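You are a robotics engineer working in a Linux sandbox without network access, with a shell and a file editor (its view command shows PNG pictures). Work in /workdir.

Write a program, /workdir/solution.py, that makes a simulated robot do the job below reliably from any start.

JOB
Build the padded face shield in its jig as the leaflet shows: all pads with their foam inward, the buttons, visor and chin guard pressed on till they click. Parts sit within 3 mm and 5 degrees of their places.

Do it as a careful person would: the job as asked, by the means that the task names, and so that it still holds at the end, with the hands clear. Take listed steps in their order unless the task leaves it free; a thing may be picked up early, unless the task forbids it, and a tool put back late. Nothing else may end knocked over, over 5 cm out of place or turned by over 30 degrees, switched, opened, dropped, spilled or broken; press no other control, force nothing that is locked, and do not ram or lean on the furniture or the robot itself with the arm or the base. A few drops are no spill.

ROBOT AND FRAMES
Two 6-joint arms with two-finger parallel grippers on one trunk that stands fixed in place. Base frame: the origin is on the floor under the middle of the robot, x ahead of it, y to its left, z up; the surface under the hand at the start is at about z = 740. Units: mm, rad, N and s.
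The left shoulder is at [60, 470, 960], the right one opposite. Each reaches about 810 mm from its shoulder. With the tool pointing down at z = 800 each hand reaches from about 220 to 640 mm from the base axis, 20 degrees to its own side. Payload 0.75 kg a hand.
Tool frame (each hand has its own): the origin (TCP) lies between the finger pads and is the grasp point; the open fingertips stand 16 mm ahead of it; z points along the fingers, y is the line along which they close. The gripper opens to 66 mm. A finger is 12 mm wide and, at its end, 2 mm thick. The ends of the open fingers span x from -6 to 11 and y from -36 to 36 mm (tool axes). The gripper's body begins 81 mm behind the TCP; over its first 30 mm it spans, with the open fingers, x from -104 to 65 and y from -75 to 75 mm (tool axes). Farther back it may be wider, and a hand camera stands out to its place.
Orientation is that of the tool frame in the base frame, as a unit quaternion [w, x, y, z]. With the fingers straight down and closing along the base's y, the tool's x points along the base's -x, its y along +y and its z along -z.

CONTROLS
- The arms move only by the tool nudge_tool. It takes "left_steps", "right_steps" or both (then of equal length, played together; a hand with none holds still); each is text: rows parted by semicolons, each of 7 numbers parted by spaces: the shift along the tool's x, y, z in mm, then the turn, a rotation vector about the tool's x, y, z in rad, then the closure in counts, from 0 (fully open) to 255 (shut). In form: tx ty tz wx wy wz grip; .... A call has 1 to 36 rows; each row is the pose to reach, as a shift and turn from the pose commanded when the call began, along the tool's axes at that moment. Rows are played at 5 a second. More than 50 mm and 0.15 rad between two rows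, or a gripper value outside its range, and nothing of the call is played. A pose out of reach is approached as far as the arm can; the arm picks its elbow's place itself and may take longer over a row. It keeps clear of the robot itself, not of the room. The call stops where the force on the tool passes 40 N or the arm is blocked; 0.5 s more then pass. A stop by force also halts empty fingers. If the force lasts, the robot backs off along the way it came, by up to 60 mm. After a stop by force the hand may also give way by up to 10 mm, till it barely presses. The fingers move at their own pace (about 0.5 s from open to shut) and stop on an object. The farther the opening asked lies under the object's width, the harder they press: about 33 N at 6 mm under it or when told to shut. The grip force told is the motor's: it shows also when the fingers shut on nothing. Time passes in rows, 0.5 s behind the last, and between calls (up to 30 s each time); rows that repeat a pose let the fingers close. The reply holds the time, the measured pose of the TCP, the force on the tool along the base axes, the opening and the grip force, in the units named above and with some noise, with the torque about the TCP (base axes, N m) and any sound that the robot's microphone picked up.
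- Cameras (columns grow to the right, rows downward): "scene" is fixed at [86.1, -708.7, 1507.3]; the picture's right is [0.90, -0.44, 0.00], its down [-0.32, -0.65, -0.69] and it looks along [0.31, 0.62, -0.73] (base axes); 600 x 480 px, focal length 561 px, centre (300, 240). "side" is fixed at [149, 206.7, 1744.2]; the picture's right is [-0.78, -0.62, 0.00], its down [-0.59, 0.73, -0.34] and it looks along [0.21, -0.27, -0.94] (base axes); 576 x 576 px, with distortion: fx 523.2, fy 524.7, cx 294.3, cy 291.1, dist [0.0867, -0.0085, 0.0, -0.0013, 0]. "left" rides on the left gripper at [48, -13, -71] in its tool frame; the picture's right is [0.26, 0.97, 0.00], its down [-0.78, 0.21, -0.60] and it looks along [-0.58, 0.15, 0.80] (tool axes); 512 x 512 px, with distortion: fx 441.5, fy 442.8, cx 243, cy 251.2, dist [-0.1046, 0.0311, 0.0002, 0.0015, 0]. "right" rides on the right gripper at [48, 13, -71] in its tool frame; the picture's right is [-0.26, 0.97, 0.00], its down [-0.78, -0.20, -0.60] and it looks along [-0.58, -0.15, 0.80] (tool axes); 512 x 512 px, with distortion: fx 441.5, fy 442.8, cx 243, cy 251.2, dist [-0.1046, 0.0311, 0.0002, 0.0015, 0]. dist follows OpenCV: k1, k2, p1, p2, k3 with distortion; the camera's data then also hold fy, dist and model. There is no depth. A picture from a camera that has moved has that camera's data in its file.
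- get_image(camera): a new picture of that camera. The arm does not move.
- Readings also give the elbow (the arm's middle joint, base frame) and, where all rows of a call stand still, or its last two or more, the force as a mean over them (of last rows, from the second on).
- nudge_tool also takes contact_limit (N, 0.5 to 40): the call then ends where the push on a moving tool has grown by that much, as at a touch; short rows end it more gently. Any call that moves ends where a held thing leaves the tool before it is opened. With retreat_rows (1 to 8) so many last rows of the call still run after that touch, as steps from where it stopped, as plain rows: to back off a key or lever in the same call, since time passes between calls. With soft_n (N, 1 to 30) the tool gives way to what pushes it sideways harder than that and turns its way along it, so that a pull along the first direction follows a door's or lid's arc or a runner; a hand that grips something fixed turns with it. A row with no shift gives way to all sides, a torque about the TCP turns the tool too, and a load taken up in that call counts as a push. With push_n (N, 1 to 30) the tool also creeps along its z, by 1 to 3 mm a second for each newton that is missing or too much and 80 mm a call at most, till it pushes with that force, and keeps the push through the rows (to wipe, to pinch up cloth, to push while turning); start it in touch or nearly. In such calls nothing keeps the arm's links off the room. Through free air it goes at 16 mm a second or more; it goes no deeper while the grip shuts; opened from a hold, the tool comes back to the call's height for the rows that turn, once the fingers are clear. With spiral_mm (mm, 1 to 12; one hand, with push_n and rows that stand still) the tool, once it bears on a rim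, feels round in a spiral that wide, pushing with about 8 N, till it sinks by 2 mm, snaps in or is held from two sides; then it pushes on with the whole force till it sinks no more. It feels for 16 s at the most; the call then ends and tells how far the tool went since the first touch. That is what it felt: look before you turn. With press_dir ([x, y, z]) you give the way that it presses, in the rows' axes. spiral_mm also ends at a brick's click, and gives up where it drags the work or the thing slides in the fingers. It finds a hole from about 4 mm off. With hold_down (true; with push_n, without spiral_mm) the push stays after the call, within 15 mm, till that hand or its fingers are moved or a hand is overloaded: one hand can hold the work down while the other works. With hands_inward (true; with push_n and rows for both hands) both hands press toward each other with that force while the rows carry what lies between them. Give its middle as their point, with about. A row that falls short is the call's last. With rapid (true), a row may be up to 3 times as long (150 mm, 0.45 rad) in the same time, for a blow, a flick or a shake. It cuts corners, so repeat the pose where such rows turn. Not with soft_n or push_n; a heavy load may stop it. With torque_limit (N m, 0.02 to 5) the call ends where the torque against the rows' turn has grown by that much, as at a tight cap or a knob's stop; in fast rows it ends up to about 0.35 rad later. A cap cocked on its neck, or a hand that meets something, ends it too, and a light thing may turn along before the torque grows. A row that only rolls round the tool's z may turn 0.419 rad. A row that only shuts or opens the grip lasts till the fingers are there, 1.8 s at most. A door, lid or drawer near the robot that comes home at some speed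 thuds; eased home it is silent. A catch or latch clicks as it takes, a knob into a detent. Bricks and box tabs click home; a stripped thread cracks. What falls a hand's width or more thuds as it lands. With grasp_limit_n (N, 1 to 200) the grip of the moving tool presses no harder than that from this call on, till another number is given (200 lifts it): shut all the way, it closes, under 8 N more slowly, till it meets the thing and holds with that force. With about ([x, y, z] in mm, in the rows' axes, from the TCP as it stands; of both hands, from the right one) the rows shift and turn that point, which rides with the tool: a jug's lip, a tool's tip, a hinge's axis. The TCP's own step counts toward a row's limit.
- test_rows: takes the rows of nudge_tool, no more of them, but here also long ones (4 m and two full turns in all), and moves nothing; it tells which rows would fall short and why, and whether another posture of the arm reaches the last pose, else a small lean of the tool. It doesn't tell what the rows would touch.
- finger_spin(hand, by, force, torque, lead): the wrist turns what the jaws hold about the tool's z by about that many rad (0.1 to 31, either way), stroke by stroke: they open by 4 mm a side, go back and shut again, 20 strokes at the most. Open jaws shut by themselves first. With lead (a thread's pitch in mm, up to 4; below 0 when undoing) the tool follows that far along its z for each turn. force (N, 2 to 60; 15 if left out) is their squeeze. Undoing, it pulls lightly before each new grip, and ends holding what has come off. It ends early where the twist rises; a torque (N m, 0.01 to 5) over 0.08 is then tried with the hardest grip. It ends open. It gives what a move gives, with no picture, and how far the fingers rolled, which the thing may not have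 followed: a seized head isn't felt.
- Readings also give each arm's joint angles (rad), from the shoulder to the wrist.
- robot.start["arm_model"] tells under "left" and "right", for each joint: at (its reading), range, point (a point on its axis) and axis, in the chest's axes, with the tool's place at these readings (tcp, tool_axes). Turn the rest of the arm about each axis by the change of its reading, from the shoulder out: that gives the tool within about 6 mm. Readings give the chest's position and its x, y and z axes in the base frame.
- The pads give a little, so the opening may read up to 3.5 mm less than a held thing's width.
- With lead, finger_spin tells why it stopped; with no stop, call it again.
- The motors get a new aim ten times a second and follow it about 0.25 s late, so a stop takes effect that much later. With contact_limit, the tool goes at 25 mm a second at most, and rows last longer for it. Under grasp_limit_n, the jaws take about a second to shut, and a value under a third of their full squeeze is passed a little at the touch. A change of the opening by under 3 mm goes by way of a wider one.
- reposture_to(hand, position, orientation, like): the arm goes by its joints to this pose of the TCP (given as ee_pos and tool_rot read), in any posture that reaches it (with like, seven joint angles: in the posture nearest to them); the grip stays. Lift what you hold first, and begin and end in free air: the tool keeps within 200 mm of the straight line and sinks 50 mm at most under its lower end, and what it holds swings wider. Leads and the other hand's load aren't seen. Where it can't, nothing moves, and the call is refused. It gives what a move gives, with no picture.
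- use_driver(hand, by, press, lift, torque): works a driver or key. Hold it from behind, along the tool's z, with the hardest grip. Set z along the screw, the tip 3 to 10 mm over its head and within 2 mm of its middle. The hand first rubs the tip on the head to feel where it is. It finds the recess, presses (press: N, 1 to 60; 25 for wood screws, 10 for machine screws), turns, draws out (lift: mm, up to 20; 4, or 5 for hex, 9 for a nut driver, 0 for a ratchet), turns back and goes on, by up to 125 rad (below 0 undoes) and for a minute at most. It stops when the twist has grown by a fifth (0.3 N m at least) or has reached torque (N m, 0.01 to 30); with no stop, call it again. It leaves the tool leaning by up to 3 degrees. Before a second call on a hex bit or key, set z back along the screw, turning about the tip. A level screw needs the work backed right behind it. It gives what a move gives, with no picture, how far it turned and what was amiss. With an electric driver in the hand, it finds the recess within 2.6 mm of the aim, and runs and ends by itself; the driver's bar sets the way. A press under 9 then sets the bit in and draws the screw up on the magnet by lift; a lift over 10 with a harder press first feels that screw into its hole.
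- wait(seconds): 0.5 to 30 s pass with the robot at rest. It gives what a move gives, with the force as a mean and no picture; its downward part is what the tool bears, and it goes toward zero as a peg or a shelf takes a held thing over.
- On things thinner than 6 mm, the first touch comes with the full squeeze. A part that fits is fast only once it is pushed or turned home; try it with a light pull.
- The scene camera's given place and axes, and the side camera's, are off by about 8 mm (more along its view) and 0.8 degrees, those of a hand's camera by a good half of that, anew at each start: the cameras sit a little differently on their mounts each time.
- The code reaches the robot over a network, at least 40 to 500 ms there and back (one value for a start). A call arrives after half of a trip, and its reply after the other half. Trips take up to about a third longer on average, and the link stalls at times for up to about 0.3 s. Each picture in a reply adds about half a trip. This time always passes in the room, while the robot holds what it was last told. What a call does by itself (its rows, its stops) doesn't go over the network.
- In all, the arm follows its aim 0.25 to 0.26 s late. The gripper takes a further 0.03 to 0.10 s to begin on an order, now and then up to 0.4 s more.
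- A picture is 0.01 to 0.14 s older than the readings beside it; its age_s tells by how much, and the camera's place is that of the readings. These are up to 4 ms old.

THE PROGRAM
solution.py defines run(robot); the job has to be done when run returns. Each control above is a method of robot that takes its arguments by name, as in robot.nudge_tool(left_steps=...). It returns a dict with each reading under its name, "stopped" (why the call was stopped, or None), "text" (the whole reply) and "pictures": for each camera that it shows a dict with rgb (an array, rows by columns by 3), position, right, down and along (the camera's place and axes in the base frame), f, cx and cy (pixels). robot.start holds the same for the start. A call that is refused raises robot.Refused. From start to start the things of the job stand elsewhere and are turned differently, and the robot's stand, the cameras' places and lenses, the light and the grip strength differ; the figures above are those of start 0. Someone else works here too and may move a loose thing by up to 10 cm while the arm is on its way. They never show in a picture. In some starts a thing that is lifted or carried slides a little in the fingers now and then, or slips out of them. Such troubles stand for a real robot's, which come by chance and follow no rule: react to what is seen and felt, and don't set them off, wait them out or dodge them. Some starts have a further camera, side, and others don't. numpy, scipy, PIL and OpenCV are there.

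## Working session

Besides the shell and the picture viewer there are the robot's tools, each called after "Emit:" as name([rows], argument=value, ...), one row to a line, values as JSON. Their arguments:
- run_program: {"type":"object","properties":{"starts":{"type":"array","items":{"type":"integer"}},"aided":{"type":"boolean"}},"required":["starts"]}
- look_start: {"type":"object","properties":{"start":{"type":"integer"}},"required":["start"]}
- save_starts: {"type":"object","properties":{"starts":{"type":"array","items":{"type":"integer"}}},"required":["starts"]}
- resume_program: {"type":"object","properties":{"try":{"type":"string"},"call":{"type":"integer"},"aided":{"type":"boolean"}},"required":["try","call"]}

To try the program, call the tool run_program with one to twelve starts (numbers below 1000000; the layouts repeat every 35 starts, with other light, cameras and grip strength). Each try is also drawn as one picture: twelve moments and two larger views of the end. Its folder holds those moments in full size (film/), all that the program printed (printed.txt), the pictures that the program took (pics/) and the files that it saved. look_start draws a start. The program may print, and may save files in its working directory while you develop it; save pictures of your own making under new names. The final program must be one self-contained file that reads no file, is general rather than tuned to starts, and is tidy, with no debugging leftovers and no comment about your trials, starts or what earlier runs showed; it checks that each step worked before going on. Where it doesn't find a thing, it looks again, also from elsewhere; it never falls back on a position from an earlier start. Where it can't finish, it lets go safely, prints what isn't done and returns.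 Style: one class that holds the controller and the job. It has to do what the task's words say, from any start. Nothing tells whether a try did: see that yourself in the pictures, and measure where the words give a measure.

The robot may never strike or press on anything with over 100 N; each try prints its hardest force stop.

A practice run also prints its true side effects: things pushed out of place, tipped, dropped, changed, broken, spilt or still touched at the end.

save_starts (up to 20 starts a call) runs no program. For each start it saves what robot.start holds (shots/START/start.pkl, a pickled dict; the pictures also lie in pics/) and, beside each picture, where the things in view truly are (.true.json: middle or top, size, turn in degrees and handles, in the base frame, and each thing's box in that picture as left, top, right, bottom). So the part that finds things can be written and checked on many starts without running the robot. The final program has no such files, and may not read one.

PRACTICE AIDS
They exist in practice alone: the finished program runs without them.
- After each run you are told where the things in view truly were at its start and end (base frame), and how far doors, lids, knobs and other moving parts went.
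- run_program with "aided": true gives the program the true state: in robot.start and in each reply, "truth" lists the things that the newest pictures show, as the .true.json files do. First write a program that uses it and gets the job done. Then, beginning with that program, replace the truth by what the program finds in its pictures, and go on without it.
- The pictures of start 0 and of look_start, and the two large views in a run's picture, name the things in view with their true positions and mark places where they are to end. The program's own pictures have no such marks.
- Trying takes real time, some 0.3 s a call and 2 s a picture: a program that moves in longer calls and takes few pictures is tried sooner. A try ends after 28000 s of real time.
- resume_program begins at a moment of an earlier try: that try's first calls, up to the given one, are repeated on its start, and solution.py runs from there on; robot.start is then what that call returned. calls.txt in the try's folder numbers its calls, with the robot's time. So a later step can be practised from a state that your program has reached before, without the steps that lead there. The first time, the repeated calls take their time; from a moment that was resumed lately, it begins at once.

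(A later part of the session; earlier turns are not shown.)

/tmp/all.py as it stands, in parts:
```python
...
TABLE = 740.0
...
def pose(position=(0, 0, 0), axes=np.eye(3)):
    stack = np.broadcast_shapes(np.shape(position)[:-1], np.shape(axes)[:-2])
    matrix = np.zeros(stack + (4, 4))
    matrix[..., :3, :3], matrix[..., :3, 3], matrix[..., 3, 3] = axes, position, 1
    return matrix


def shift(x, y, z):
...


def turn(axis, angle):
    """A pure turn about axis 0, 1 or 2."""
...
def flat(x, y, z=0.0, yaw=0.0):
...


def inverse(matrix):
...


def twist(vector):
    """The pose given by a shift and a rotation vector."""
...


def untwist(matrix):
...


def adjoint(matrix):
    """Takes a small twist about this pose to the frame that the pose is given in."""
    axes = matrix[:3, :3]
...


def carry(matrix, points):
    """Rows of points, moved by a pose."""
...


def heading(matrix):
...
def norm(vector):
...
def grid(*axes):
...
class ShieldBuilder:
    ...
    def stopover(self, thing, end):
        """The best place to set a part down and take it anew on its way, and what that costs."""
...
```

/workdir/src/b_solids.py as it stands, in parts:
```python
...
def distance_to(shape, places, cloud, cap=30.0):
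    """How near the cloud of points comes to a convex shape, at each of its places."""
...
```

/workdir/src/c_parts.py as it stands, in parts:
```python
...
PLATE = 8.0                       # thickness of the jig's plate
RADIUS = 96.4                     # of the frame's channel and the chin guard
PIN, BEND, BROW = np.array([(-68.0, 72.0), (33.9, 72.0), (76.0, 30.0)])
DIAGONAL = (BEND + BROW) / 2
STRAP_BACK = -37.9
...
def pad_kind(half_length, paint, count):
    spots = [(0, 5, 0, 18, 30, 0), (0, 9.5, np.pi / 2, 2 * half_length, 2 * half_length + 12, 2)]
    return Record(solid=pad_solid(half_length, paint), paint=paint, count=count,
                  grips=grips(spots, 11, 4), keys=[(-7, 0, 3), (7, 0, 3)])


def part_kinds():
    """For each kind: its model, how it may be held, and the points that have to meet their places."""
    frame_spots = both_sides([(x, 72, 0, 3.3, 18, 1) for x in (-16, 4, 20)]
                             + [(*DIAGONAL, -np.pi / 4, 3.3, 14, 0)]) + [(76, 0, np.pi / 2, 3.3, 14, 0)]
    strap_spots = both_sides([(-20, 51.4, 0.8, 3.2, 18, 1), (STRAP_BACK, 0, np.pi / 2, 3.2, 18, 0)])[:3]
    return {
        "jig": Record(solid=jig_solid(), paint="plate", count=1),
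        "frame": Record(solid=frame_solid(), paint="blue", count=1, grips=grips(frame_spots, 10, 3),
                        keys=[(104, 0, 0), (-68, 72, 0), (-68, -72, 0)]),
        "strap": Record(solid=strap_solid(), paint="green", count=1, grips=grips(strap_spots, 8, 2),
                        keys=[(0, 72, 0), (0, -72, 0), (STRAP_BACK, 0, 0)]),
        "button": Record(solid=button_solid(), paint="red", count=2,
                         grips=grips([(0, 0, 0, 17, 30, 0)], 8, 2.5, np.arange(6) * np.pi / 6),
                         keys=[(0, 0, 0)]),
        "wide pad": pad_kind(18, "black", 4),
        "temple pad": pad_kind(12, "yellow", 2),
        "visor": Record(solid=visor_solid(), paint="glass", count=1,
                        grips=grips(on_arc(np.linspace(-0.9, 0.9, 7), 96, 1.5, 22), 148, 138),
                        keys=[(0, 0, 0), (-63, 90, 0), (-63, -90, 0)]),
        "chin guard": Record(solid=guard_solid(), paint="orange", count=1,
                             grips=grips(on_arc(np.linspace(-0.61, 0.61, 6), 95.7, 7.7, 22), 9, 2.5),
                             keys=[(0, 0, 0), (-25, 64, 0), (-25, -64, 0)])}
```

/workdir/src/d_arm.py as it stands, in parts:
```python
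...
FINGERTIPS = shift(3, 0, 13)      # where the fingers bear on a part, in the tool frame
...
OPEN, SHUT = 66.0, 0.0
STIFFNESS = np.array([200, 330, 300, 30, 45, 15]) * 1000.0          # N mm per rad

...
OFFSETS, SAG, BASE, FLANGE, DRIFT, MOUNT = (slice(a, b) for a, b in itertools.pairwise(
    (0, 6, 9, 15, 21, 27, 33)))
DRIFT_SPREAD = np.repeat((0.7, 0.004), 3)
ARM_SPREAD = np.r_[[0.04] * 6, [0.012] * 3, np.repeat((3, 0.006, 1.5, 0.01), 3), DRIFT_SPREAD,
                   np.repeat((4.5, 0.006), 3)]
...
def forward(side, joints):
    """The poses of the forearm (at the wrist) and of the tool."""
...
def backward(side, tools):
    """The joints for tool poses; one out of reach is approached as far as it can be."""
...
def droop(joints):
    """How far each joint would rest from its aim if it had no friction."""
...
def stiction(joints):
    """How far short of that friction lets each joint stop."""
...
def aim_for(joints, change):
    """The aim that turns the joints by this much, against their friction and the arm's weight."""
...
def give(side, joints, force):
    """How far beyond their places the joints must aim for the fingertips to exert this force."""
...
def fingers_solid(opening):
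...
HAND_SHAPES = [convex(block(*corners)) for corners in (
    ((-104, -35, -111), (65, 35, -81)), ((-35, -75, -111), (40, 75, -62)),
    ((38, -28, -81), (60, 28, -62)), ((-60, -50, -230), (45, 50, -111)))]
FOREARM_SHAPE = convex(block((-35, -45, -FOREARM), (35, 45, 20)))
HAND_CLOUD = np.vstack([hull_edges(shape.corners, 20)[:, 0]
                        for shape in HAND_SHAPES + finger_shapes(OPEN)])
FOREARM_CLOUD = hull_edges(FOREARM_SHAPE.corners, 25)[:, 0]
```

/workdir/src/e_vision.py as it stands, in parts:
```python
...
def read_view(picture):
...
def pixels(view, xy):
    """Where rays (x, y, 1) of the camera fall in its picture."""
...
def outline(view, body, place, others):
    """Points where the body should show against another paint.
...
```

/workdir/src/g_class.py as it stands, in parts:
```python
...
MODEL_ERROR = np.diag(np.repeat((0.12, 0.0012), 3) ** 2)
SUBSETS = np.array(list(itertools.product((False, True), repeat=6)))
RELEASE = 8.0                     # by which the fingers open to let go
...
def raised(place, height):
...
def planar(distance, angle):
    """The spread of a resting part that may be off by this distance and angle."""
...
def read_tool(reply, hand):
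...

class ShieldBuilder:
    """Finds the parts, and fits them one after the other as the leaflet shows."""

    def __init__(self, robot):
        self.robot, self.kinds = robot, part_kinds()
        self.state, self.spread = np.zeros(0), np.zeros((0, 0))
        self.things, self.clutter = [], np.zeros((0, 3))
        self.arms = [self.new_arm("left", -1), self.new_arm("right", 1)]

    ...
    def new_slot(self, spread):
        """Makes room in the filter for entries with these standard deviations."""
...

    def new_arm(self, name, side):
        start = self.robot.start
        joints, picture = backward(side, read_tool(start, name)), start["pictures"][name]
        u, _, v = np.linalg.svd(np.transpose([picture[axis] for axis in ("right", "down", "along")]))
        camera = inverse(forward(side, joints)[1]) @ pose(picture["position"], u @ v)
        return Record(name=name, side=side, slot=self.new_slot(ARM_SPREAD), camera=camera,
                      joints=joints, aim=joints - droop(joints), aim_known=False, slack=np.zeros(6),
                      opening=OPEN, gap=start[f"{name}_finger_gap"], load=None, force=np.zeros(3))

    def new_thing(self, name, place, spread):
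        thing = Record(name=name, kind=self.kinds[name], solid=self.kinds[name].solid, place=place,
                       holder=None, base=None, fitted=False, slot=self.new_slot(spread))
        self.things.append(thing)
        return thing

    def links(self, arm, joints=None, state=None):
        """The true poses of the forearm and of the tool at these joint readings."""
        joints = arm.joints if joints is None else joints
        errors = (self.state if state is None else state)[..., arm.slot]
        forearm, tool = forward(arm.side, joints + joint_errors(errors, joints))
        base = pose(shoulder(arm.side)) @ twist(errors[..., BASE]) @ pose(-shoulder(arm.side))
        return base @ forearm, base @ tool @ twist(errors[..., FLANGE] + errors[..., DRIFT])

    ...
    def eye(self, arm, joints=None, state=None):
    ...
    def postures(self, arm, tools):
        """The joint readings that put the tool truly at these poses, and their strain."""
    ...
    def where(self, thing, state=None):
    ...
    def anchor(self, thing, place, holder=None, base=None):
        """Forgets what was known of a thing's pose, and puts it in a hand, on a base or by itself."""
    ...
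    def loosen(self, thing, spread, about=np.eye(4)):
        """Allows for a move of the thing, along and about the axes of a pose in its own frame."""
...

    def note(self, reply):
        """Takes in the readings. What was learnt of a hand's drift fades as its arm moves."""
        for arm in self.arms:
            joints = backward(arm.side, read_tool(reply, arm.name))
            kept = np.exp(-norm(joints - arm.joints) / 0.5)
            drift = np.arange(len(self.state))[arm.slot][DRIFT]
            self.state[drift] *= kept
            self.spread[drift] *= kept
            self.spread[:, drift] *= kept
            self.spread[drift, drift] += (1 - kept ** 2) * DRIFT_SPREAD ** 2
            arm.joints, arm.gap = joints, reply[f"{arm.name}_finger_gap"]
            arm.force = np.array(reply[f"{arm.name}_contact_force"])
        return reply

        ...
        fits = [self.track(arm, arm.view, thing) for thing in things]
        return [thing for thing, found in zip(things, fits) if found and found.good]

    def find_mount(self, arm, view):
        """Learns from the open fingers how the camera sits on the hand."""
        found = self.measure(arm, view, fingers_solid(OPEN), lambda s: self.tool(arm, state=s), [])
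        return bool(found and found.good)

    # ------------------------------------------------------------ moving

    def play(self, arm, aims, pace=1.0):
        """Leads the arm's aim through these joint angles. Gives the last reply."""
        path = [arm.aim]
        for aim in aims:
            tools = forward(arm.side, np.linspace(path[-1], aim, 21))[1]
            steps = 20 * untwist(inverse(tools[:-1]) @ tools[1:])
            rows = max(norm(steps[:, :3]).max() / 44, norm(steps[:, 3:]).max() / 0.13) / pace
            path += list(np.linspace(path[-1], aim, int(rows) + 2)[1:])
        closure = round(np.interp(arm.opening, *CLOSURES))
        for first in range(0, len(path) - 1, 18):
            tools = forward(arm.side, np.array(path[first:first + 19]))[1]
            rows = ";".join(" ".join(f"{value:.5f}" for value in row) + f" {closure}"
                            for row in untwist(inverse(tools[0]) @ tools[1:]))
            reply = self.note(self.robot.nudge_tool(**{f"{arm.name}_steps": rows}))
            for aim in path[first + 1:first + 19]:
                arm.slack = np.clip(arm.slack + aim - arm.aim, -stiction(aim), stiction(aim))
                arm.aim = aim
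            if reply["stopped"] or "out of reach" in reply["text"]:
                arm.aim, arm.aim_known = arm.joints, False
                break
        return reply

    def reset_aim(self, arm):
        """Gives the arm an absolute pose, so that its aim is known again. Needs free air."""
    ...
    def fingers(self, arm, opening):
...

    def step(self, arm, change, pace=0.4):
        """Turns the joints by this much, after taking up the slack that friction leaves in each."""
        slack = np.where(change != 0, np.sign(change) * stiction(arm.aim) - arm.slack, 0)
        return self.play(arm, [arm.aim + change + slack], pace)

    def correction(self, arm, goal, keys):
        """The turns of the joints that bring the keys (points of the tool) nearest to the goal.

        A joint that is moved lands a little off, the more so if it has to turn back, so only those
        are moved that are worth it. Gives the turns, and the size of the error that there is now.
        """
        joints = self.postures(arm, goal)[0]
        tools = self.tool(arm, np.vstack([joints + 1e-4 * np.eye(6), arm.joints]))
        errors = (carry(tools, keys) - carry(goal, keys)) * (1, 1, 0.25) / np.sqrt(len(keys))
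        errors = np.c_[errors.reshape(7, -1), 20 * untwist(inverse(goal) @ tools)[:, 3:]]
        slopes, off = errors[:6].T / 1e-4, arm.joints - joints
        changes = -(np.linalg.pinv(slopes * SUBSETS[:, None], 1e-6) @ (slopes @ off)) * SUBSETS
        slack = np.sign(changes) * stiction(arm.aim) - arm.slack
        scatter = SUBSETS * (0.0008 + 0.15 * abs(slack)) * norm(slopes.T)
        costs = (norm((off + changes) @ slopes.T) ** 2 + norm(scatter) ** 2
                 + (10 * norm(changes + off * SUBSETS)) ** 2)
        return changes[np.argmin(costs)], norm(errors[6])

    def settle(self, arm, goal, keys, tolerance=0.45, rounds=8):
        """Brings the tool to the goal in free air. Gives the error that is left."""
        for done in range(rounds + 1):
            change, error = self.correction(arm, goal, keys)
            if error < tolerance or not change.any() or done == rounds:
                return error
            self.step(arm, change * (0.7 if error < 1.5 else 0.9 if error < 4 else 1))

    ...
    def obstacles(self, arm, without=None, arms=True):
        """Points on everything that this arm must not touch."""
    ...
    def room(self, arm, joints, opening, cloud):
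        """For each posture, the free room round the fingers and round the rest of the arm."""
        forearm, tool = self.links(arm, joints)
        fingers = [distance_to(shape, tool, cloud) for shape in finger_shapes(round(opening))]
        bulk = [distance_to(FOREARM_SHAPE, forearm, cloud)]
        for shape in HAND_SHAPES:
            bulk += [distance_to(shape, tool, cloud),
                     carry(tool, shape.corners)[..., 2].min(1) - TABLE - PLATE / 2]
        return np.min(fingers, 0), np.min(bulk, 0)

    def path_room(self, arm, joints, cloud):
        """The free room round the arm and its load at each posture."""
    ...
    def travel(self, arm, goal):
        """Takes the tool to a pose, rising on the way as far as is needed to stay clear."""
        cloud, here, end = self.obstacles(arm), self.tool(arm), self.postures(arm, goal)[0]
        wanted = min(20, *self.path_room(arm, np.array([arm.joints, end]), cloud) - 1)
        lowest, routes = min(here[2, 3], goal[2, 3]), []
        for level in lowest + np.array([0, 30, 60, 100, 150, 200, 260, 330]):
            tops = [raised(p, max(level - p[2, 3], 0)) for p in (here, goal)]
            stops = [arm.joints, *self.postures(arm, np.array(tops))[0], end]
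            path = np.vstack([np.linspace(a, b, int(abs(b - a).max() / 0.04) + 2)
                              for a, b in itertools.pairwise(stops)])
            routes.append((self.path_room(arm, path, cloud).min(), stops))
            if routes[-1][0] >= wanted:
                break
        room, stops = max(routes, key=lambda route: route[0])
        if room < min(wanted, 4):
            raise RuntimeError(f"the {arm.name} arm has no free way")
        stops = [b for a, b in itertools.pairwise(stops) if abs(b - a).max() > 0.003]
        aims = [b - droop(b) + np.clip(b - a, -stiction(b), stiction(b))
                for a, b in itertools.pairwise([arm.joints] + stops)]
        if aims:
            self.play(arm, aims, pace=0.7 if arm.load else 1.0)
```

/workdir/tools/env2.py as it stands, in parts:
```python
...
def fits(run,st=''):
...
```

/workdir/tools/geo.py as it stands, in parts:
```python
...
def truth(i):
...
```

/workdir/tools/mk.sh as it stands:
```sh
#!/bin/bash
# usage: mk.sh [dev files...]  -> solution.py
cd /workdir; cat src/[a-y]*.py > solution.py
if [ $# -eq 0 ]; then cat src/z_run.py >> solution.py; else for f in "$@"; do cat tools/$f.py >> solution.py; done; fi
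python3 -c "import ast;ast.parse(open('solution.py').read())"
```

```bash
cd /workdir; python3 - <<'E'
def sub(f,a,b,n=1):
    s=open(f).read(); assert s.count(a)>=1,(f,a); open(f,'w').write(s.replace(a,b) if n==0 else s.replace(a,b,n))
def between(f,a,b,new):
    s=open(f).read(); i=s.index(a); j=s.index(b,i) if b else len(s); open(f,'w').write(s[:i]+new+s[j:])
g='src/g_class.py'
sub('src/d_arm.py','''FOREARM_CLOUD = hull''','''HAND_SOLID = solid(50, finger=[shape.corners for shape in HAND_SHAPES])
FOREARM_SOLID = solid(50, finger=[FOREARM_SHAPE.corners])
FOREARM_CLOUD = hull''')
sub('src/d_arm.py','''STIFFNESS =''','''SHELF = (183.0, 833.0)            # x and z of the front edge of the robot's body
STIFFNESS =''')
sub(g,'''class ShieldBuilder:''','''def read_eye(picture):
    u, _, v = np.linalg.svd(np.transpose([picture[axis] for axis in ("right", "down", "along")]))
    return pose(picture["position"], u @ v)


class ShieldBuilder:''')
between(g,'    def new_arm(','    def links(','''    def new_arm(self, name, side):
        start = self.robot.start
        tool = read_tool(start, name)
        joints = backward(side, tool)
        return Record(name=name, side=side, slot=self.new_slot(ARM_SPREAD), joints=joints,
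                      camera=inverse(tool) @ read_eye(start["pictures"][name]),
                      view=read_view(start["pictures"][name]), aim=joints - droop(joints),
                      aim_known=False, opening=OPEN, gap=start[f"{name}_finger_gap"], load=None,
                      force=np.zeros(3))

    def new_thing(self, name, place, spread):
        thing = Record(slot=self.new_slot(spread), name=name, kind=self.kinds[name], place=place,
                       solid=self.kinds[name].solid, holder=None, base=None, fitted=False)
        self.things.append(thing)
        return thing

    def named(self, name):
        return [thing for thing in self.things if thing.name == name]

''')
between(g,'    def note(','    def find_mount(','''    def linearised(self, function):
        """A pose that is a function of the filter's state, and its twist for each entry of that."""
        nudge, size = 1e-5, len(self.state)
        poses = function(self.state + nudge * np.eye(size + 1, size, -1))
        return poses[0], untwist(inverse(poses[0]) @ poses[1:]).T / nudge

    def note_tool(self, arm, tool):
        """Takes in a reading of the tool's pose. What was learnt of its drift fades as it moves."""
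        joints = backward(arm.side, tool)
        kept = np.exp(-norm(joints - arm.joints) / 0.5)
        drift = np.arange(len(self.state))[arm.slot][DRIFT]
        self.state[drift] *= kept
        self.spread[drift] *= kept
        self.spread[:, drift] *= kept
        self.spread[drift, drift] += (1 - kept ** 2) * DRIFT_SPREAD ** 2
        arm.joints = joints

    def note(self, reply):
        for arm in self.arms:
            self.note_tool(arm, read_tool(reply, arm.name))
            arm.gap = reply[f"{arm.name}_finger_gap"]
            arm.force = np.array(reply[f"{arm.name}_contact_force"])
        return reply

    # ------------------------------------------------------------ looking

    def bodies(self, arm, without=None, joints=None):
        """All that this hand's camera may see, as solids with their poses in its frame."""
        other = self.other(arm)
        forearm, tool = self.links(other)
        bodies = [(fingers_solid(round(arm.gap * 2) / 2), self.tool(arm, joints)),
                  (fingers_solid(round(other.gap * 2) / 2), tool), (HAND_SOLID, tool),
                  (FOREARM_SOLID, forearm)]
        bodies += [(thing.solid, self.where(thing)) for thing in self.things if thing is not without]
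        to_eye = inverse(self.eye(arm, joints))
        return [(body, to_eye @ place) for body, place in bodies]

    def measure(self, arm, body, world_pose, others):
        """Fits a body whose pose is a function of the filter's state, and learns from a good fit."""
        seen, slopes = self.linearised(lambda state: inverse(self.eye(arm, state=state))
                                       @ world_pose(state))
        shared = self.spread @ slopes.T
        found = fit(arm.view, body, seen, slopes @ shared, others)
        if found:
            found.good = found.share > 0.5 and found.count >= 12 and found.surprise < 40
        if found and found.good:
            soften = np.linalg.inv(np.eye(6) + found.told @ MODEL_ERROR)
            told, pull = soften @ found.told, soften @ found.pull
            gain = shared @ np.linalg.inv(np.eye(6) + told @ slopes @ shared)
            self.state += gain @ pull
            self.spread -= gain @ told @ shared.T
            self.spread = (self.spread + self.spread.T) / 2
        return found

    def track(self, arm, thing):
        """Whether the hand's newest picture shows the thing; None if it cannot tell."""
        found = self.measure(arm, thing.solid, lambda state: self.where(thing, state),
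                             self.bodies(arm, without=thing))
        return found and bool(found.good)

    def snap(self, arm):
        picture = self.robot.get_image(camera=arm.name)["pictures"][arm.name]
        self.note_tool(arm, read_eye(picture) @ inverse(arm.camera))
        arm.view = read_view(picture)

    def look(self, arm, *wanted):
        """Takes a picture, and tracks these things and the landmarks in it. Tells which were seen."""
        self.snap(arm)
        seen = [self.track(arm, thing) for thing in wanted]
        for thing in self.things:
            if thing not in wanted and not thing.holder and (thing.kind.landmark or not thing.base):
                self.track(arm, thing)
        return seen

''')
between(g,'    def find_mount(','    # ------------------------------------------------------------ moving','''    def find_mount(self, arm):
        """Learns from the open fingers how the camera sits on the hand."""
        found = self.measure(arm, fingers_solid(OPEN), lambda state: self.tool(arm, state=state), [])
        return bool(found and found.good)

    def viewpoints(self, arm, target, distances, slants):
        """Clear postures in which the camera looks at a point, and how awkward each is."""
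        way, slant, roll, far = grid(np.arange(12) * np.pi / 6, slants, np.arange(12) * np.pi / 6,
                                     distances).reshape(-1, 4).T
        tools = (pose(target) @ turn(2, way) @ turn(1, np.pi - slant) @ turn(2, roll)
                 @ shift(0, 0, -far) @ inverse(arm.camera @ turn(0, 0.1)))
        joints, costs = self.postures(arm, tools)
        joints, costs = joints[costs < 3], costs[costs < 3]
        clear = self.path_room(arm, joints, self.obstacles(arm)) > 24 if len(joints) else []
        return joints[clear], costs[clear]

    def watch(self, arm, thing, base):
        """Looks from where it tells most about how a part in the other hand lies over its base."""
        relative, slopes = self.linearised(lambda state: inverse(self.where(base, state))
                                           @ self.where(thing, state))
        known = np.linalg.inv(slopes @ self.spread @ slopes.T + MODEL_ERROR)
        keys = np.vstack([adjoint(pose(-np.array(key)))[:2] for key in thing.kind.keys])

        def doubt(joints):
            spread = 0
            for body, to_part in ((thing, np.eye(6)), (base, adjoint(inverse(relative)))):
                place = inverse(self.eye(arm, joints)) @ self.where(body)
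                line = outline(arm.view, body.solid, place, self.bodies(arm, body, joints))
                told = line.slopes.T @ line.slopes * (len(line.xy) > 20) + np.diag(np.repeat((1e-3, 9), 3))
                spread += to_part @ (np.linalg.inv(told) + MODEL_ERROR) @ to_part.T
            return np.trace(keys @ np.linalg.inv(known + np.linalg.inv(spread)) @ keys.T)

        target = carry(self.where(thing), thing.kind.keys).mean(0)
        size = norm(thing.solid.hull.corners).max()
        joints, costs = self.viewpoints(arm, target, 150 + size * np.array([0.2, 0.7]), (0.4, 0.75, 1.1))
        some = np.argsort(costs)[::len(costs) // 40 + 1]
        for index in sorted(some, key=lambda i: doubt(joints[i]) * (10 + costs[i]))[:4]:
            if self.travel(arm, self.tool(arm, joints[index])):
                return all(self.look(arm, base, thing))
        return False

''')
between(g,'            for aim in path[first + 1:first + 19]:','            if reply["stopped"]','''            arm.aim = path[first:first + 19][-1]
''')
between(g,'    def step(','    def correction(','''    def step(self, arm, change, push=0.0):
        """Turns the joints by this much, and pushes down with this force."""
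        aim = aim_for(arm.joints, change) + give(arm.side, arm.joints, (0, 0, -push))
        return self.play(arm, [aim], pace=0.4)

''')
sub(g,'''        A joint that is moved lands a little off, the more so if it has to turn back, so only those
        are moved that are worth it. Gives the turns, and the size of the error that there is now.''','''        A joint that is moved lands a little off, so only those are moved that are worth it.
        Gives the turns, and the size of the error that there is now.''')
sub(g,'''        slack = np.sign(changes) * stiction(arm.aim) - arm.slack
        scatter = SUBSETS * (0.0008 + 0.15 * abs(slack)) * norm(slopes.T)''','''        scatter = SUBSETS * (0.0005 + 0.12 * stiction(joints)) * norm(slopes.T)''')
sub(g,'''            self.step(arm, change * (0.7 if error < 1.5 else 0.9 if error < 4 else 1))''','''            self.step(arm, change * (0.8 if error < 1.5 else 1))''')
sub(g,'''        bulk = [distance_to(FOREARM_SHAPE, forearm, cloud)]
''','''        as_read = carry(forward(arm.side, joints)[1], HAND_CLOUD)[..., ::2]
        bulk = [distance_to(FOREARM_SHAPE, forearm, cloud), (as_read - SHELF).max(2).min(1) + 6]
''')
between(g,'        if room < min(wanted, 4):',None,'''        if room < min(wanted, 4):
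            return False
        aims = [aim_for(a, b - a) for a, b in itertools.pairwise(stops) if abs(b - a).max() > 0.003]
        if aims:
            self.play(arm, aims, pace=0.7 if arm.load else 1.0)
        return True
''')
c='src/c_parts.py'
sub(c,'''count=count,
''','''count=count, landmark=False,
''')
sub(c,'''paint="plate", count=1)''','''paint="plate", count=1, landmark=True)''')
sub(c,'''paint="blue", count=1, grips=grips(frame_spots, 10, 3),
''','''paint="blue", count=1, landmark=True,
                        grips=grips(frame_spots, 10, 3),
''')
sub(c,'''paint="green", count=1, grips=grips(strap_spots, 8, 2),
''','''paint="green", count=1, landmark=True,
                        grips=grips(strap_spots, 8, 2),
''')
sub(c,'''paint="red", count=2,''','''paint="red", count=2, landmark=False,''')
sub(c,'''paint="glass", count=1,''','''paint="glass", count=1, landmark=False,''')
sub(c,'''paint="orange", count=1,''','''paint="orange", count=1, landmark=False,''')
s=open(c).read().rstrip('\n')+'''


def leaflet_steps():
    """Each part with what it sits on, and its pose there.

    Gates are the heights above that pose at which it has to be in line to go on; snap is the most
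    force that a part which snaps on may be given.
    """
    def seat(name, base, place, gates, snap=0):
        return Record(name=name, base=base, place=place, gates=gates, snap=snap)

    def pad(name, base, *place):
        return seat(name, base, flat(*place), (11.5, 2.8))

    return [seat("frame", "jig", shift(-1.5, 0, PLATE), (7.4,)),
            seat("strap", "frame", shift(PIN[0], 0, 7.8), (19,)),
            *[seat("button", "frame", shift(PIN[0], side * PIN[1], 19.8), (7,), 16) for side in (1, -1)],
            pad("wide pad", "frame", BROW[0], 0, 0.5, np.pi / 2),
            pad("wide pad", "frame", *DIAGONAL, 0.5, 3 * np.pi / 4),
            pad("wide pad", "frame", *DIAGONAL * (1, -1), 0.5, np.pi / 4),
            pad("wide pad", "strap", STRAP_BACK, 0, -3.7, -np.pi / 2),
            pad("temple pad", "frame", 4, 72, 0.5, np.pi),
            pad("temple pad", "frame", 4, -72, 0.5, 0),
            seat("visor", "frame", shift(4 + RADIUS, 0, 3), (14.3,), 28),
            seat("chin guard", "visor", shift(0, 0, 152), (8,), 28)]


'''
open(c,'w').write(s)
E
cat > src/i_hand.py <<'E'

    # ------------------------------------------------------------ taking and putting

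    def go(self, arm, goal):
        if not self.travel(arm, goal):
            raise RuntimeError(f"the {arm.name} arm has no free way")

    def park(self, arm):
        self.go(arm, flat(300, -450 * arm.side, 1050) @ turn(1, np.pi))

    def rise(self, arm, height):
        self.step(arm, self.postures(arm, raised(self.tool(arm), height))[0] - arm.joints)

    def pick(self, thing, plan):
        arm, held = plan.arm, plan.held
        self.park(self.other(arm))
        arm.opening = plan.opening
        self.go(arm, raised(self.where(thing) @ held, 40))
        self.loosen(thing, planar(1, 0.02))
        self.look(arm, thing)
        for height in (20, 8, 0):
            self.settle(arm, raised(self.where(thing) @ held, height), FINGERTIPS[None, :3, 3],
                        tolerance=1.0, rounds=3 if height else 2)
        self.look(arm, thing)
        off = untwist(inverse(held) @ inverse(self.where(thing)) @ self.tool(arm))
        self.fingers(arm, SHUT)
        self.say("off", off[:3], np.degrees(off[3:]), "gap", arm.gap)
        self.anchor(thing, inverse(held @ twist(off * (1, 0, 1, 0, 1, 0))), holder=arm)
        self.loosen(thing, (0.7, 0.7, 0.7, 0.02, 0.04, 0.02), held @ FINGERTIPS)
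        self.rise(arm, 30)
        self.look(arm, thing)

    def hold(self, thing):
        """The tool's pose in the frame of the part that it holds."""
        return inverse(self.where(thing)) @ self.tool(thing.holder)

    def carrying(self, thing, place):
        """The goal and the keys for the tool that bring the part in its fingers to a place."""
        hold = self.hold(thing)
        return place @ hold, carry(inverse(hold), thing.kind.keys)

    def set_down(self, arm, thing, place):
        self.go(arm, self.carrying(thing, raised(place, 25))[0])
        self.look(arm, thing)
        for height in (12, 4, 0, -1):
            self.settle(arm, *self.carrying(thing, raised(place, height)), 0.3, 1)
        now = self.where(thing)
        self.fingers(arm, arm.gap + RELEASE + 2)
        self.anchor(thing, flat(*now[:2, 3], TABLE, heading(now)))
        self.loosen(thing, planar(2, 0.04))
        self.rise(arm, 35)
        self.look(arm, thing)

    def over(self, seat, height):
        return raised(self.where(seat.on) @ seat.place @ seat.spin, height)

    def offsets(self, thing, seat):
        """How far the part's keys lie from their places."""
        keys = thing.kind.keys
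        return carry(inverse(self.over(seat, 0)) @ self.where(thing), keys) - keys

    def height(self, thing, seat):
        return self.offsets(thing, seat)[:, 2].mean()

    def lower(self, arm, thing, seat, floor, most):
        """Lowers the part to this height over its seat. Where it sticks, it pushes harder and harder.

        Ends at a snap, or where the most force does not help. Tells whether it heard a snap.
        """
        push = 0
        while push <= most and self.height(thing, seat) > floor:
            before = self.height(thing, seat)
            goal = self.over(seat, max(before - 3.5, floor - 1.5))
            reply = self.step(arm, self.correction(arm, *self.carrying(thing, goal))[0], push)
            self.status("push %d" % push, thing, seat)
            if "snap" in reply["text"]:
                return True
            sunk = before - self.height(thing, seat)
            push = 0 if sunk > 2.5 else push + 3 * (sunk < 1)
        return False

    def put(self, arm, thing, seat):
        watcher, entry = self.other(arm), seat.gates[0]
        self.go(arm, self.carrying(thing, self.over(seat, entry + 25))[0])
        for attempt in range(5):
            self.loosen(thing, (0.5, 0.1, 0.5, 0.003, 0.03, 0.003), self.hold(thing) @ FINGERTIPS)
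            self.loosen(seat.on, planar(0.5, 0.005) / 2)
            seen = self.look(arm, thing, seat.on)
            self.settle(arm, *self.carrying(thing, self.over(seat, entry + 12)), 1.0, 2)
            self.status("hover", thing, seat)
            if attempt or not all(seen) or seat.snap > 20:
                for _ in range(2):
                    self.watch(watcher, thing, seat.on)
                    self.status("watched", thing, seat)
            for gate in seat.gates:
                self.settle(arm, *self.carrying(thing, self.over(seat, gate + 3)), 0.8, 3)
                self.look(arm, thing, seat.on)
                self.settle(arm, *self.carrying(thing, self.over(seat, gate + 2)))
                self.status("gate", thing, seat)
                floor = max(gate - 4, 0.8)
                snapped = self.lower(arm, thing, seat, floor, 3)
                if self.height(thing, seat) > floor + 1:
                    break
            else:
                break
            self.look(watcher, seat.on, thing)
            self.status("stuck", thing, seat)
            self.settle(arm, *self.carrying(thing, self.over(seat, entry + 8)), 1.0, 2)
        if not snapped:
            snapped = self.lower(arm, thing, seat, -4 if seat.snap else -1, seat.snap or 3)
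        self.look(arm, thing, seat.on)
        self.status("pressed", thing, seat)
        self.step(arm, np.zeros(6), 1.5)
        now = inverse(self.where(seat.on)) @ self.where(thing)
        self.fingers(arm, arm.gap + RELEASE + 2)
        self.anchor(thing, now, base=seat.on)
        self.loosen(thing, (1, 1, 2, 0.02, 0.02, 0.02))
        self.rise(arm, 35)
        self.look(arm, seat.on, thing)
        self.status("end", thing, seat)
        self.look(watcher, seat.on, thing)
        self.status("end watched", thing, seat)
E
cat > tools/dev.py <<'E'
import pickle,time
np.set_printoptions(linewidth=220,suppress=True,precision=2)
NAMES={'shield frame':('frame',90,(-14.45,0)),'back strap':('strap',90,(16,0)),'strap button':('button',0,(0,0)),'wide pad':('wide pad',180,(0,-5)),'temple pad':('temple pad',180,(0,-5)),'shield visor':('visor',90,(31.7,0)),'chin guard':('chin guard',90,(11.5,0))}
def from_truth(t):
    n,a,(x,y)=NAMES[t['name']]; c=t['centre']
    return n,flat(c[0],c[1],c[2]-t['size'][2]/2,np.radians(t['yaw']+a))@shift(x,y,0)
def show(P): 
    return '(%.1f %.1f %.1f | %.1f %.1f yaw %.1f)'%(*P[:3,3],*np.degrees([np.arcsin(P[2,1]),-np.arcsin(P[2,0]),heading(P)]))
LAST=[0,0]; fit0=fit
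def fit(view,body,expected,spread,others):
    LAST[:]=expected,spread; return fit0(view,body,expected,spread,others)
class Tap:
    """robot wrapper that logs"""
    def __init__(s,r): s.r=r; s.start=r.start; s.Refused=r.Refused; s.log=[]; s.n=0; s.truth={}
    def __getattr__(s,k):
        f=getattr(s.r,k)
        def g(**kw):
            o=f(**kw); s.n+=1; s.last=o
            s.log.append((k,kw,{a:b for a,b in o.items() if a!='pictures'}))
            extra=[l for l in o['text'].split('\n') if not l.startswith(('left','right','time_s','chest'))]
            if k!='get_image' and (o['stopped'] or extra): print('   #%d'%s.n,k,o['stopped'],extra)
            return o
        return g
class Dev(ShieldBuilder):
    verbose=1
    def __init__(s,robot):
        s.steps=[]; s.np=0; s.marks=[]; s.pics=[]; s.fits=[]; super().__init__(Tap(robot))
    def seed(s):
        for t in s.robot.start['truth']:
            if t['name'] in NAMES:
                n,P=from_truth(t); P[2,3]=TABLE; s.new_thing(n,P,planar(2,0.03))
    def say(s,*a): print('   ',*a)
    def status(s,tag,thing,seat):
        rel,sl=s.linearised(lambda st:inverse(s.where(seat.on,st))@s.where(thing,st)); sd=np.sqrt(np.diag(sl@s.spread@sl.T))
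        a=thing.holder
        print('      %-8s #%d'%(tag,s.robot.n),show(inverse(s.over(seat,0))@s.where(thing)),'sd',sd[:3].round(1),np.degrees(sd[3:]).round(1),*(('F',a.force,'gap',a.gap) if a else ()))
    def snap(s,arm):
        s.flush(); super().snap(arm); s.np+=1
        s.cur=arm.view; s.marks=[]; s.curname='o%03d_%s'%(s.np,arm.name[0])
        s.pics.append(dict(hand=arm.name,joints=[a.joints for a in s.arms],gaps=[a.gap for a in s.arms],n=s.robot.n))
        if s.verbose: print(' pic',s.curname,'#%d'%s.robot.n,show(s.tool(arm)),'gap',arm.gap)
    cur=None
    def flush(s):
        if s.cur is None: return
        im=cv2.resize((255*(s.cur.rgb/255)**0.75).astype(np.uint8)[...,::-1],None,fx=2,fy=2,interpolation=cv2.INTER_CUBIC)
        for f in s.marks:
            for u in pixels(s.cur,f.line.xy): cv2.circle(im,tuple(((u+0.5)*2-0.5).round().astype(int).tolist()),1,(255,0,255) if f.good else (255,255,0),-1)
        cv2.imwrite(s.curname+'.jpg',im[::-1,::-1],[cv2.IMWRITE_JPEG_QUALITY,88]); s.cur=None
    def measure(s,arm,body,wp,others,**kw):
        nm=lambda body:next((k for k,v in s.kinds.items() if v.solid is body),None) or ('hand' if body is HAND_SOLID else 'forearm' if body is FOREARM_SOLID else ('fingers',round(2*min(abs(body.pieces[0][:,1])),1)))
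        f=super().measure(arm,body,wp,others,**kw); name=nm(body)
        if f:
            s.fits.append(dict(pic=s.np,name=name,expected=LAST[0],spread=LAST[1],others=[(nm(b),p) for b,p in others],after=inverse(s.eye(arm))@wp(s.state),eye=s.eye(arm),twist=f.twist,good=f.good,share=f.share,count=f.count,surprise=f.surprise))
            s.marks.append(f)
            if s.verbose: print('    ',name,'ok ' if f.good else 'BAD','share %.2f n %d surprise %.1f'%(f.share,f.count,f.surprise),f.twist[:3].round(1),np.degrees(f.twist[3:]).round(1))
        return f
    def step(s,arm,change,push=0.0):
        q=arm.joints; a0=arm.aim; o=super().step(arm,change,push)
        s.steps.append((arm.name,q,change,arm.aim,arm.joints,push,a0,s.robot.n))
        return o
    def settle(s,arm,goal,keys,*a,**kw):
        n=s.robot.n; e=super().settle(arm,goal,keys,*a,**kw)
        if s.verbose: print('   settle %d calls, left %.2f'%(s.robot.n-n,e),(carry(s.tool(arm),keys)-carry(goal,keys)).mean(0))
        return e
    def save(s):
        s.flush(); pickle.dump(dict(log=s.robot.log,steps=s.steps,pics=s.pics,fits=s.fits,state=s.state),open('log.pkl','wb'))
    def view_pose(s,arm,target,dist,yaw,pitch):
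        T=turn(2,yaw)@turn(1,np.pi+pitch); C=T@arm.camera
        T[:3,3]=np.array(target)-C[:3,3]-C[:3,2]*dist; return T
E
cat > tools/x4.py <<'E'
ONLY=('frame','visor','chin guard')
def run(robot):
    b=Dev(robot); b.verbose=1
    b.bare=grid(np.arange(235,600,25.),np.arange(-400,400,25.)).reshape(-1,2)
    try:
        L,R=b.arms
        for a in b.arms:
            b.find_mount(a); b.reset_aim(a)
        b.seed(); b.jig=jig=b.new_thing('jig',flat(462,30,TABLE),planar(4,0.01))
        b.verbose=0
        for A in (R,L):
            b.park(b.other(A))
            for d,yaw,p in ((300,0.6*A.side,0),(220,1.4*A.side,0),(260,0.8*A.side,-0.3)):
                T=b.view_pose(A,(440,30-20*A.side,748),d,yaw,p)
                if b.postures(A,T)[1]<9: b.go(A,T); b.look(A,jig)
        b.verbose=1
        for seat in leaflet_steps():
            if ONLY and seat.name not in ONLY: continue
            seat.on=b.named(seat.base)[0]
            end=b.where(seat.on)@seat.place
            plans=[(b.plan(t,b.where(t),end),t) for t in b.named(seat.name) if not t.fitted]
            plan,t=min(plans,key=lambda p:p[0].cost)
            print('=====',seat.name,plan.arm.name,'cost',plan.cost,'call',b.robot.n)
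            if not np.isfinite(plan.cost):
                c,place=b.stopover(t,end); print('stopover',c,show(place))
                plan=b.plan(t,b.where(t),place); b.pick(t,plan); b.set_down(plan.arm,t,place@plan.spin)
                plan=b.plan(t,b.where(t),end)
            seat.spin=plan.spin
            b.pick(t,plan); b.put(plan.arm,t,seat); t.fitted=True
            if not plan.arm.aim_known: b.reset_aim(plan.arm)
    finally: b.save()
E
sed -i "s/^def body_of.*/def body_of(n): return {'hand':HAND_SOLID,'forearm':FOREARM_SOLID}.get(n) or (KINDS[n].solid if isinstance(n,str) else fingers_solid(n[1]))/" tools/env2.py
cat > /tmp/t2.py <<'E'
exec(open('/workdir/tools/env2.py').read())
import geo
class R0: Refused=Exception; start=geo.start(2)
R0.start['truth']=geo.truth(2)
b=Dev(R0); b.seed(); b.jig=jig=b.new_thing('jig',flat(462,30,TABLE),planar(4,0.01))
L,R=b.arms
for a in b.arms: b.find_mount(a)
fr=b.named('frame')[0]; b.anchor(fr,shift(-1.5,0,8),base=jig)
vi=b.named('visor')[0]
seat=leaflet_steps()[-2]; seat.on=fr; seat.spin=np.eye(4)
plan=b.plan(vi,b.where(vi),b.over(seat,0)); print(plan.arm.name,plan.cost)
A=plan.arm; A.joints=b.postures(A,b.over(seat,26)@plan.held)[0]; A.gap=0.3; b.anchor(vi,inverse(plan.held),holder=A); b.loosen(vi,(0.7, 0.7, 0.7, 0.02, 0.04, 0.02), plan.held @ FINGERTIPS)
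W=b.other(A); W.joints=b.postures(W,flat(300, -450 * W.side, 1050) @ turn(1, np.pi))[0]
def tr(arm,T): print('travel',show(T),'eye',b.eye(arm,b.postures(arm,T)[0])[:3,2:].T); return False
b.travel=tr
t=time.time(); b.watch(W,vi,fr); print(time.time()-t)
print(len(b.viewpoints(W,np.array([520,30,780.]),(190,290),(0.4,0.75,1.1))[0]))
E
python3 /tmp/t2.py
```

```text
     ('fingers', np.float64(66.0)) ok  share 1.00 n 113 surprise 3.3 [-5.2 -0.7 -2.1] [-0.1  0.4  0.1]
     ('fingers', np.float64(66.0)) ok  share 1.00 n 117 surprise 0.8 [-1.8  0.3 -1.1] [ 0.2 -0.   0.2]
right 4.687400842670821
travel (454.6 74.0 962.1 | -29.8 -20.9 yaw -147.2) eye [[   0.39   -0.1    -0.92]
 [ 417.51   81.9  1040.47]]
travel (518.3 162.4 928.0 | 3.0 11.7 yaw 74.9) eye [[ -0.    -0.76  -0.66]
 [521.08 229.81 983.06]]
travel (452.2 144.4 928.0 | 3.0 11.7 yaw 104.9) eye [[  0.38  -0.65  -0.66]
 [420.88 204.13 983.06]]
travel (366.0 117.6 873.4 | 7.8 31.0 yaw 132.7) eye [[  0.81  -0.47  -0.36]
 [296.25 161.06 902.05]]
5.744589567184448
63
```

```bash
cd /workdir; tools/mk.sh dev x4
```

```text
(no output)
```

Emit:
run_program(starts=[2], aided=true)

```text
start 2: the program ran to its end; ended at 387 s after 269 calls; force stops 0; side effects: none; picture: runs/021_start2/film.png
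truly, at the start (base frame, mm): shield frame middle [361.0, 318.0, 753.0], turned -173.0 degrees; back strap middle [602.0, 263.0, 747.0], turned -157.0 degrees; wide pad middle [393.0, -267.0, 749.0], turned 103.0 degrees; wide pad middle [546.0, -312.0, 749.0], turned -154.0 degrees; wide pad middle [434.0, -364.0, 749.0], turned 175.0 degrees; wide pad middle [320.0, -200.0, 749.0], turned 105.0 degrees; temple pad middle [416.0, -134.0, 749.0], turned -134.0 degrees; temple pad middle [352.0, -360.0, 749.0], turned 53.0 degrees; strap button middle [250.0, -16.0, 746.0], turned 155.0 degrees; strap button middle [466.0, -140.0, 746.0], turned 55.0 degrees; shield visor middle [668.0, -247.0, 820.0], turned -83.0 degrees; chin guard middle [630.0, -50.0, 747.0], turned -117.0 degrees; clip packet middle [410.0, -530.0, 751.0], turned -95.0 degrees; ear saver bundle middle [320.0, -580.0, 750.0], turned -86.0 degrees; pad packet middle [510.0, -590.0, 751.0], turned -95.0 degrees
truly, at the end (base frame, mm): shield frame middle [475.0, 29.0, 761.0], turned -90.0 degrees; back strap middle [602.0, 263.0, 747.0], turned -157.0 degrees; wide pad middle [393.0, -267.0, 749.0], turned 103.0 degrees; wide pad middle [546.0, -312.0, 749.0], turned -154.0 degrees; wide pad middle [434.0, -364.0, 749.0], turned 175.0 degrees; wide pad middle [320.0, -200.0, 749.0], turned 105.0 degrees; temple pad middle [416.0, -134.0, 749.0], turned -134.0 degrees; temple pad middle [352.0, -360.0, 749.0], turned 53.0 degrees; strap button middle [250.0, -16.0, 746.0], turned 155.0 degrees; strap button middle [466.0, -140.0, 746.0], turned 55.0 degrees; shield visor middle [620.0, 47.0, 772.0], turned -1.0 degrees; chin guard middle [649.0, 3.0, 752.0], turned -76.0 degrees; leaflet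 middle [805.0, 133.0, 873.0], turned -88.0 degrees

     temple pad ok  share 0.95 n 63 surprise 1.2 [-0.2 -0.   0.1] [-0.   0.  -0.1]
     jig ok  share 0.86 n 138 surprise 14.9 [ 0.6 -0.1 -0.3] [-0.2 -0.2 -0.1]
      watched  #253 (-0.4 0.7 24.0 | -0.4 0.2 yaw -0.4) sd [3.7 3.7 2. ] [1.2 1.2 1.2] F [-0.4 -1.6 -1.2] gap 6.7
   settle 3 calls, left 0.94 [-0.    0.39  3.36]
 pic o057_r #257 (545.4 -42.6 952.8 | 2.1 34.2 yaw -131.3) gap 6.7
     chin guard ok  share 0.80 n 44 surprise 7.9 [ 0.1 -0.1 -0.2] [-0.1  0.1 -0.2]
     visor BAD share 0.00 n 0 surprise 3.2 [ 1.2 -0.   0.1] [ 0.1  0.9 -1.5]
   settle 2 calls, left 0.45 [ 0.26 -0.18  0.9 ]
      gate     #259 (-0.3 -0.2 10.9 | -0.3 -0.0 yaw -0.2) sd [3.5 3.5 2.1] [1.2 1.2 1.2] F [ 5.1  3.4 -0.5] gap 6.7
      push 0   #260 (-0.2 -1.2 4.9 | -0.5 -0.1 yaw -0.4) sd [3.4 3.4 2.1] [1.2 1.2 1.2] F [12.5  7.5  1.6] gap 6.7
      push 0   #261 (-0.2 -1.4 1.3 | -0.4 -0.4 yaw -0.2) sd [3.3 3.3 2.1] [1.2 1.2 1.2] F [10.3  7.5  1.7] gap 6.7
      push 0   #262 (-0.1 -1.4 -2.2 | -0.2 -0.4 yaw -0.3) sd [3.2 3.2 2.1] [1.2 1.2 1.2] F [10.7  7.4  3.4] gap 6.7
      push 0   #263 (1.0 -0.4 -4.4 | 0.1 -0.7 yaw -0.3) sd [3.2 3.2 2.1] [1.2 1.2 1.2] F [-6.  -4.   0.8] gap 6.7
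 pic o058_r #264 (545.9 -43.2 933.0 | 1.8 34.9 yaw -131.2) gap 6.7
     chin guard ok  share 0.83 n 44 surprise 4.4 [ 0.1 -0.1 -0.1] [-0.1 -0.  -0.1]
     visor BAD share 0.05 n 2 surprise 1.2 [-0.  -0.2 -1.9] [-0.6 -0.5  0.1]
      pressed  #264 (1.5 0.3 -4.8 | -0.0 -0.7 yaw -0.3) sd [3.2 3.2 2.1] [1.2 1.2 1.2] F [-6.  -4.   0.8] gap 6.7
   #266 nudge_tool None ['heard: thud']
 pic o059_r #268 (545.3 -45.2 968.5 | 1.8 34.3 yaw -131.2) gap 16.8
     visor BAD share 0.03 n 2 surprise 25.6 [2.  1.3 7.1] [ 0.3  3.3 -2.2]
     chin guard BAD share 0.13 n 11 surprise 75.8 [-2.9  8.6 22.7] [ 1.2 -1.2 -1.7]
      end      #268 (0.4 -1.7 -6.5 | -0.4 -0.4 yaw -0.4) sd [1. 1. 2.] [1.1 1.1 1.1]
 pic o060_l #269 (563.1 45.3 1026.1 | 9.2 -45.4 yaw -64.2) gap 11.3
     visor BAD share 0.07 n 10 surprise 32.7 [-0.4 -2.7 -2. ] [ 0.8 -0.3  5.9]
     frame ok  share 0.91 n 115 surprise 3.7 [-0.7 -0.1  0.1] [0.1 0.1 0.2]
     wide pad ok  share 0.92 n 58 surprise 2.6 [-0.1 -0.3  0.9] [-0.1 -0.  -0. ]
     wide pad ok  share 0.91 n 99 surprise 2.2 [-0.3 -0.  -0.4] [ 0.1  0.  -0.1]
     temple pad ok  share 1.00 n 68 surprise 0.5 [-0.1  0.1  0. ] [ 0. -0. -0.]
     jig ok  share 0.87 n 125 surprise 9.8 [ 0.5 -0.1 -0.1] [-0.1 -0.1 -0.1]
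      end watched #269 (0.4 -1.7 -6.5 | -0.4 -0.4 yaw -0.4) sd [1. 1. 2.] [1.1 1.1 1.1]
```

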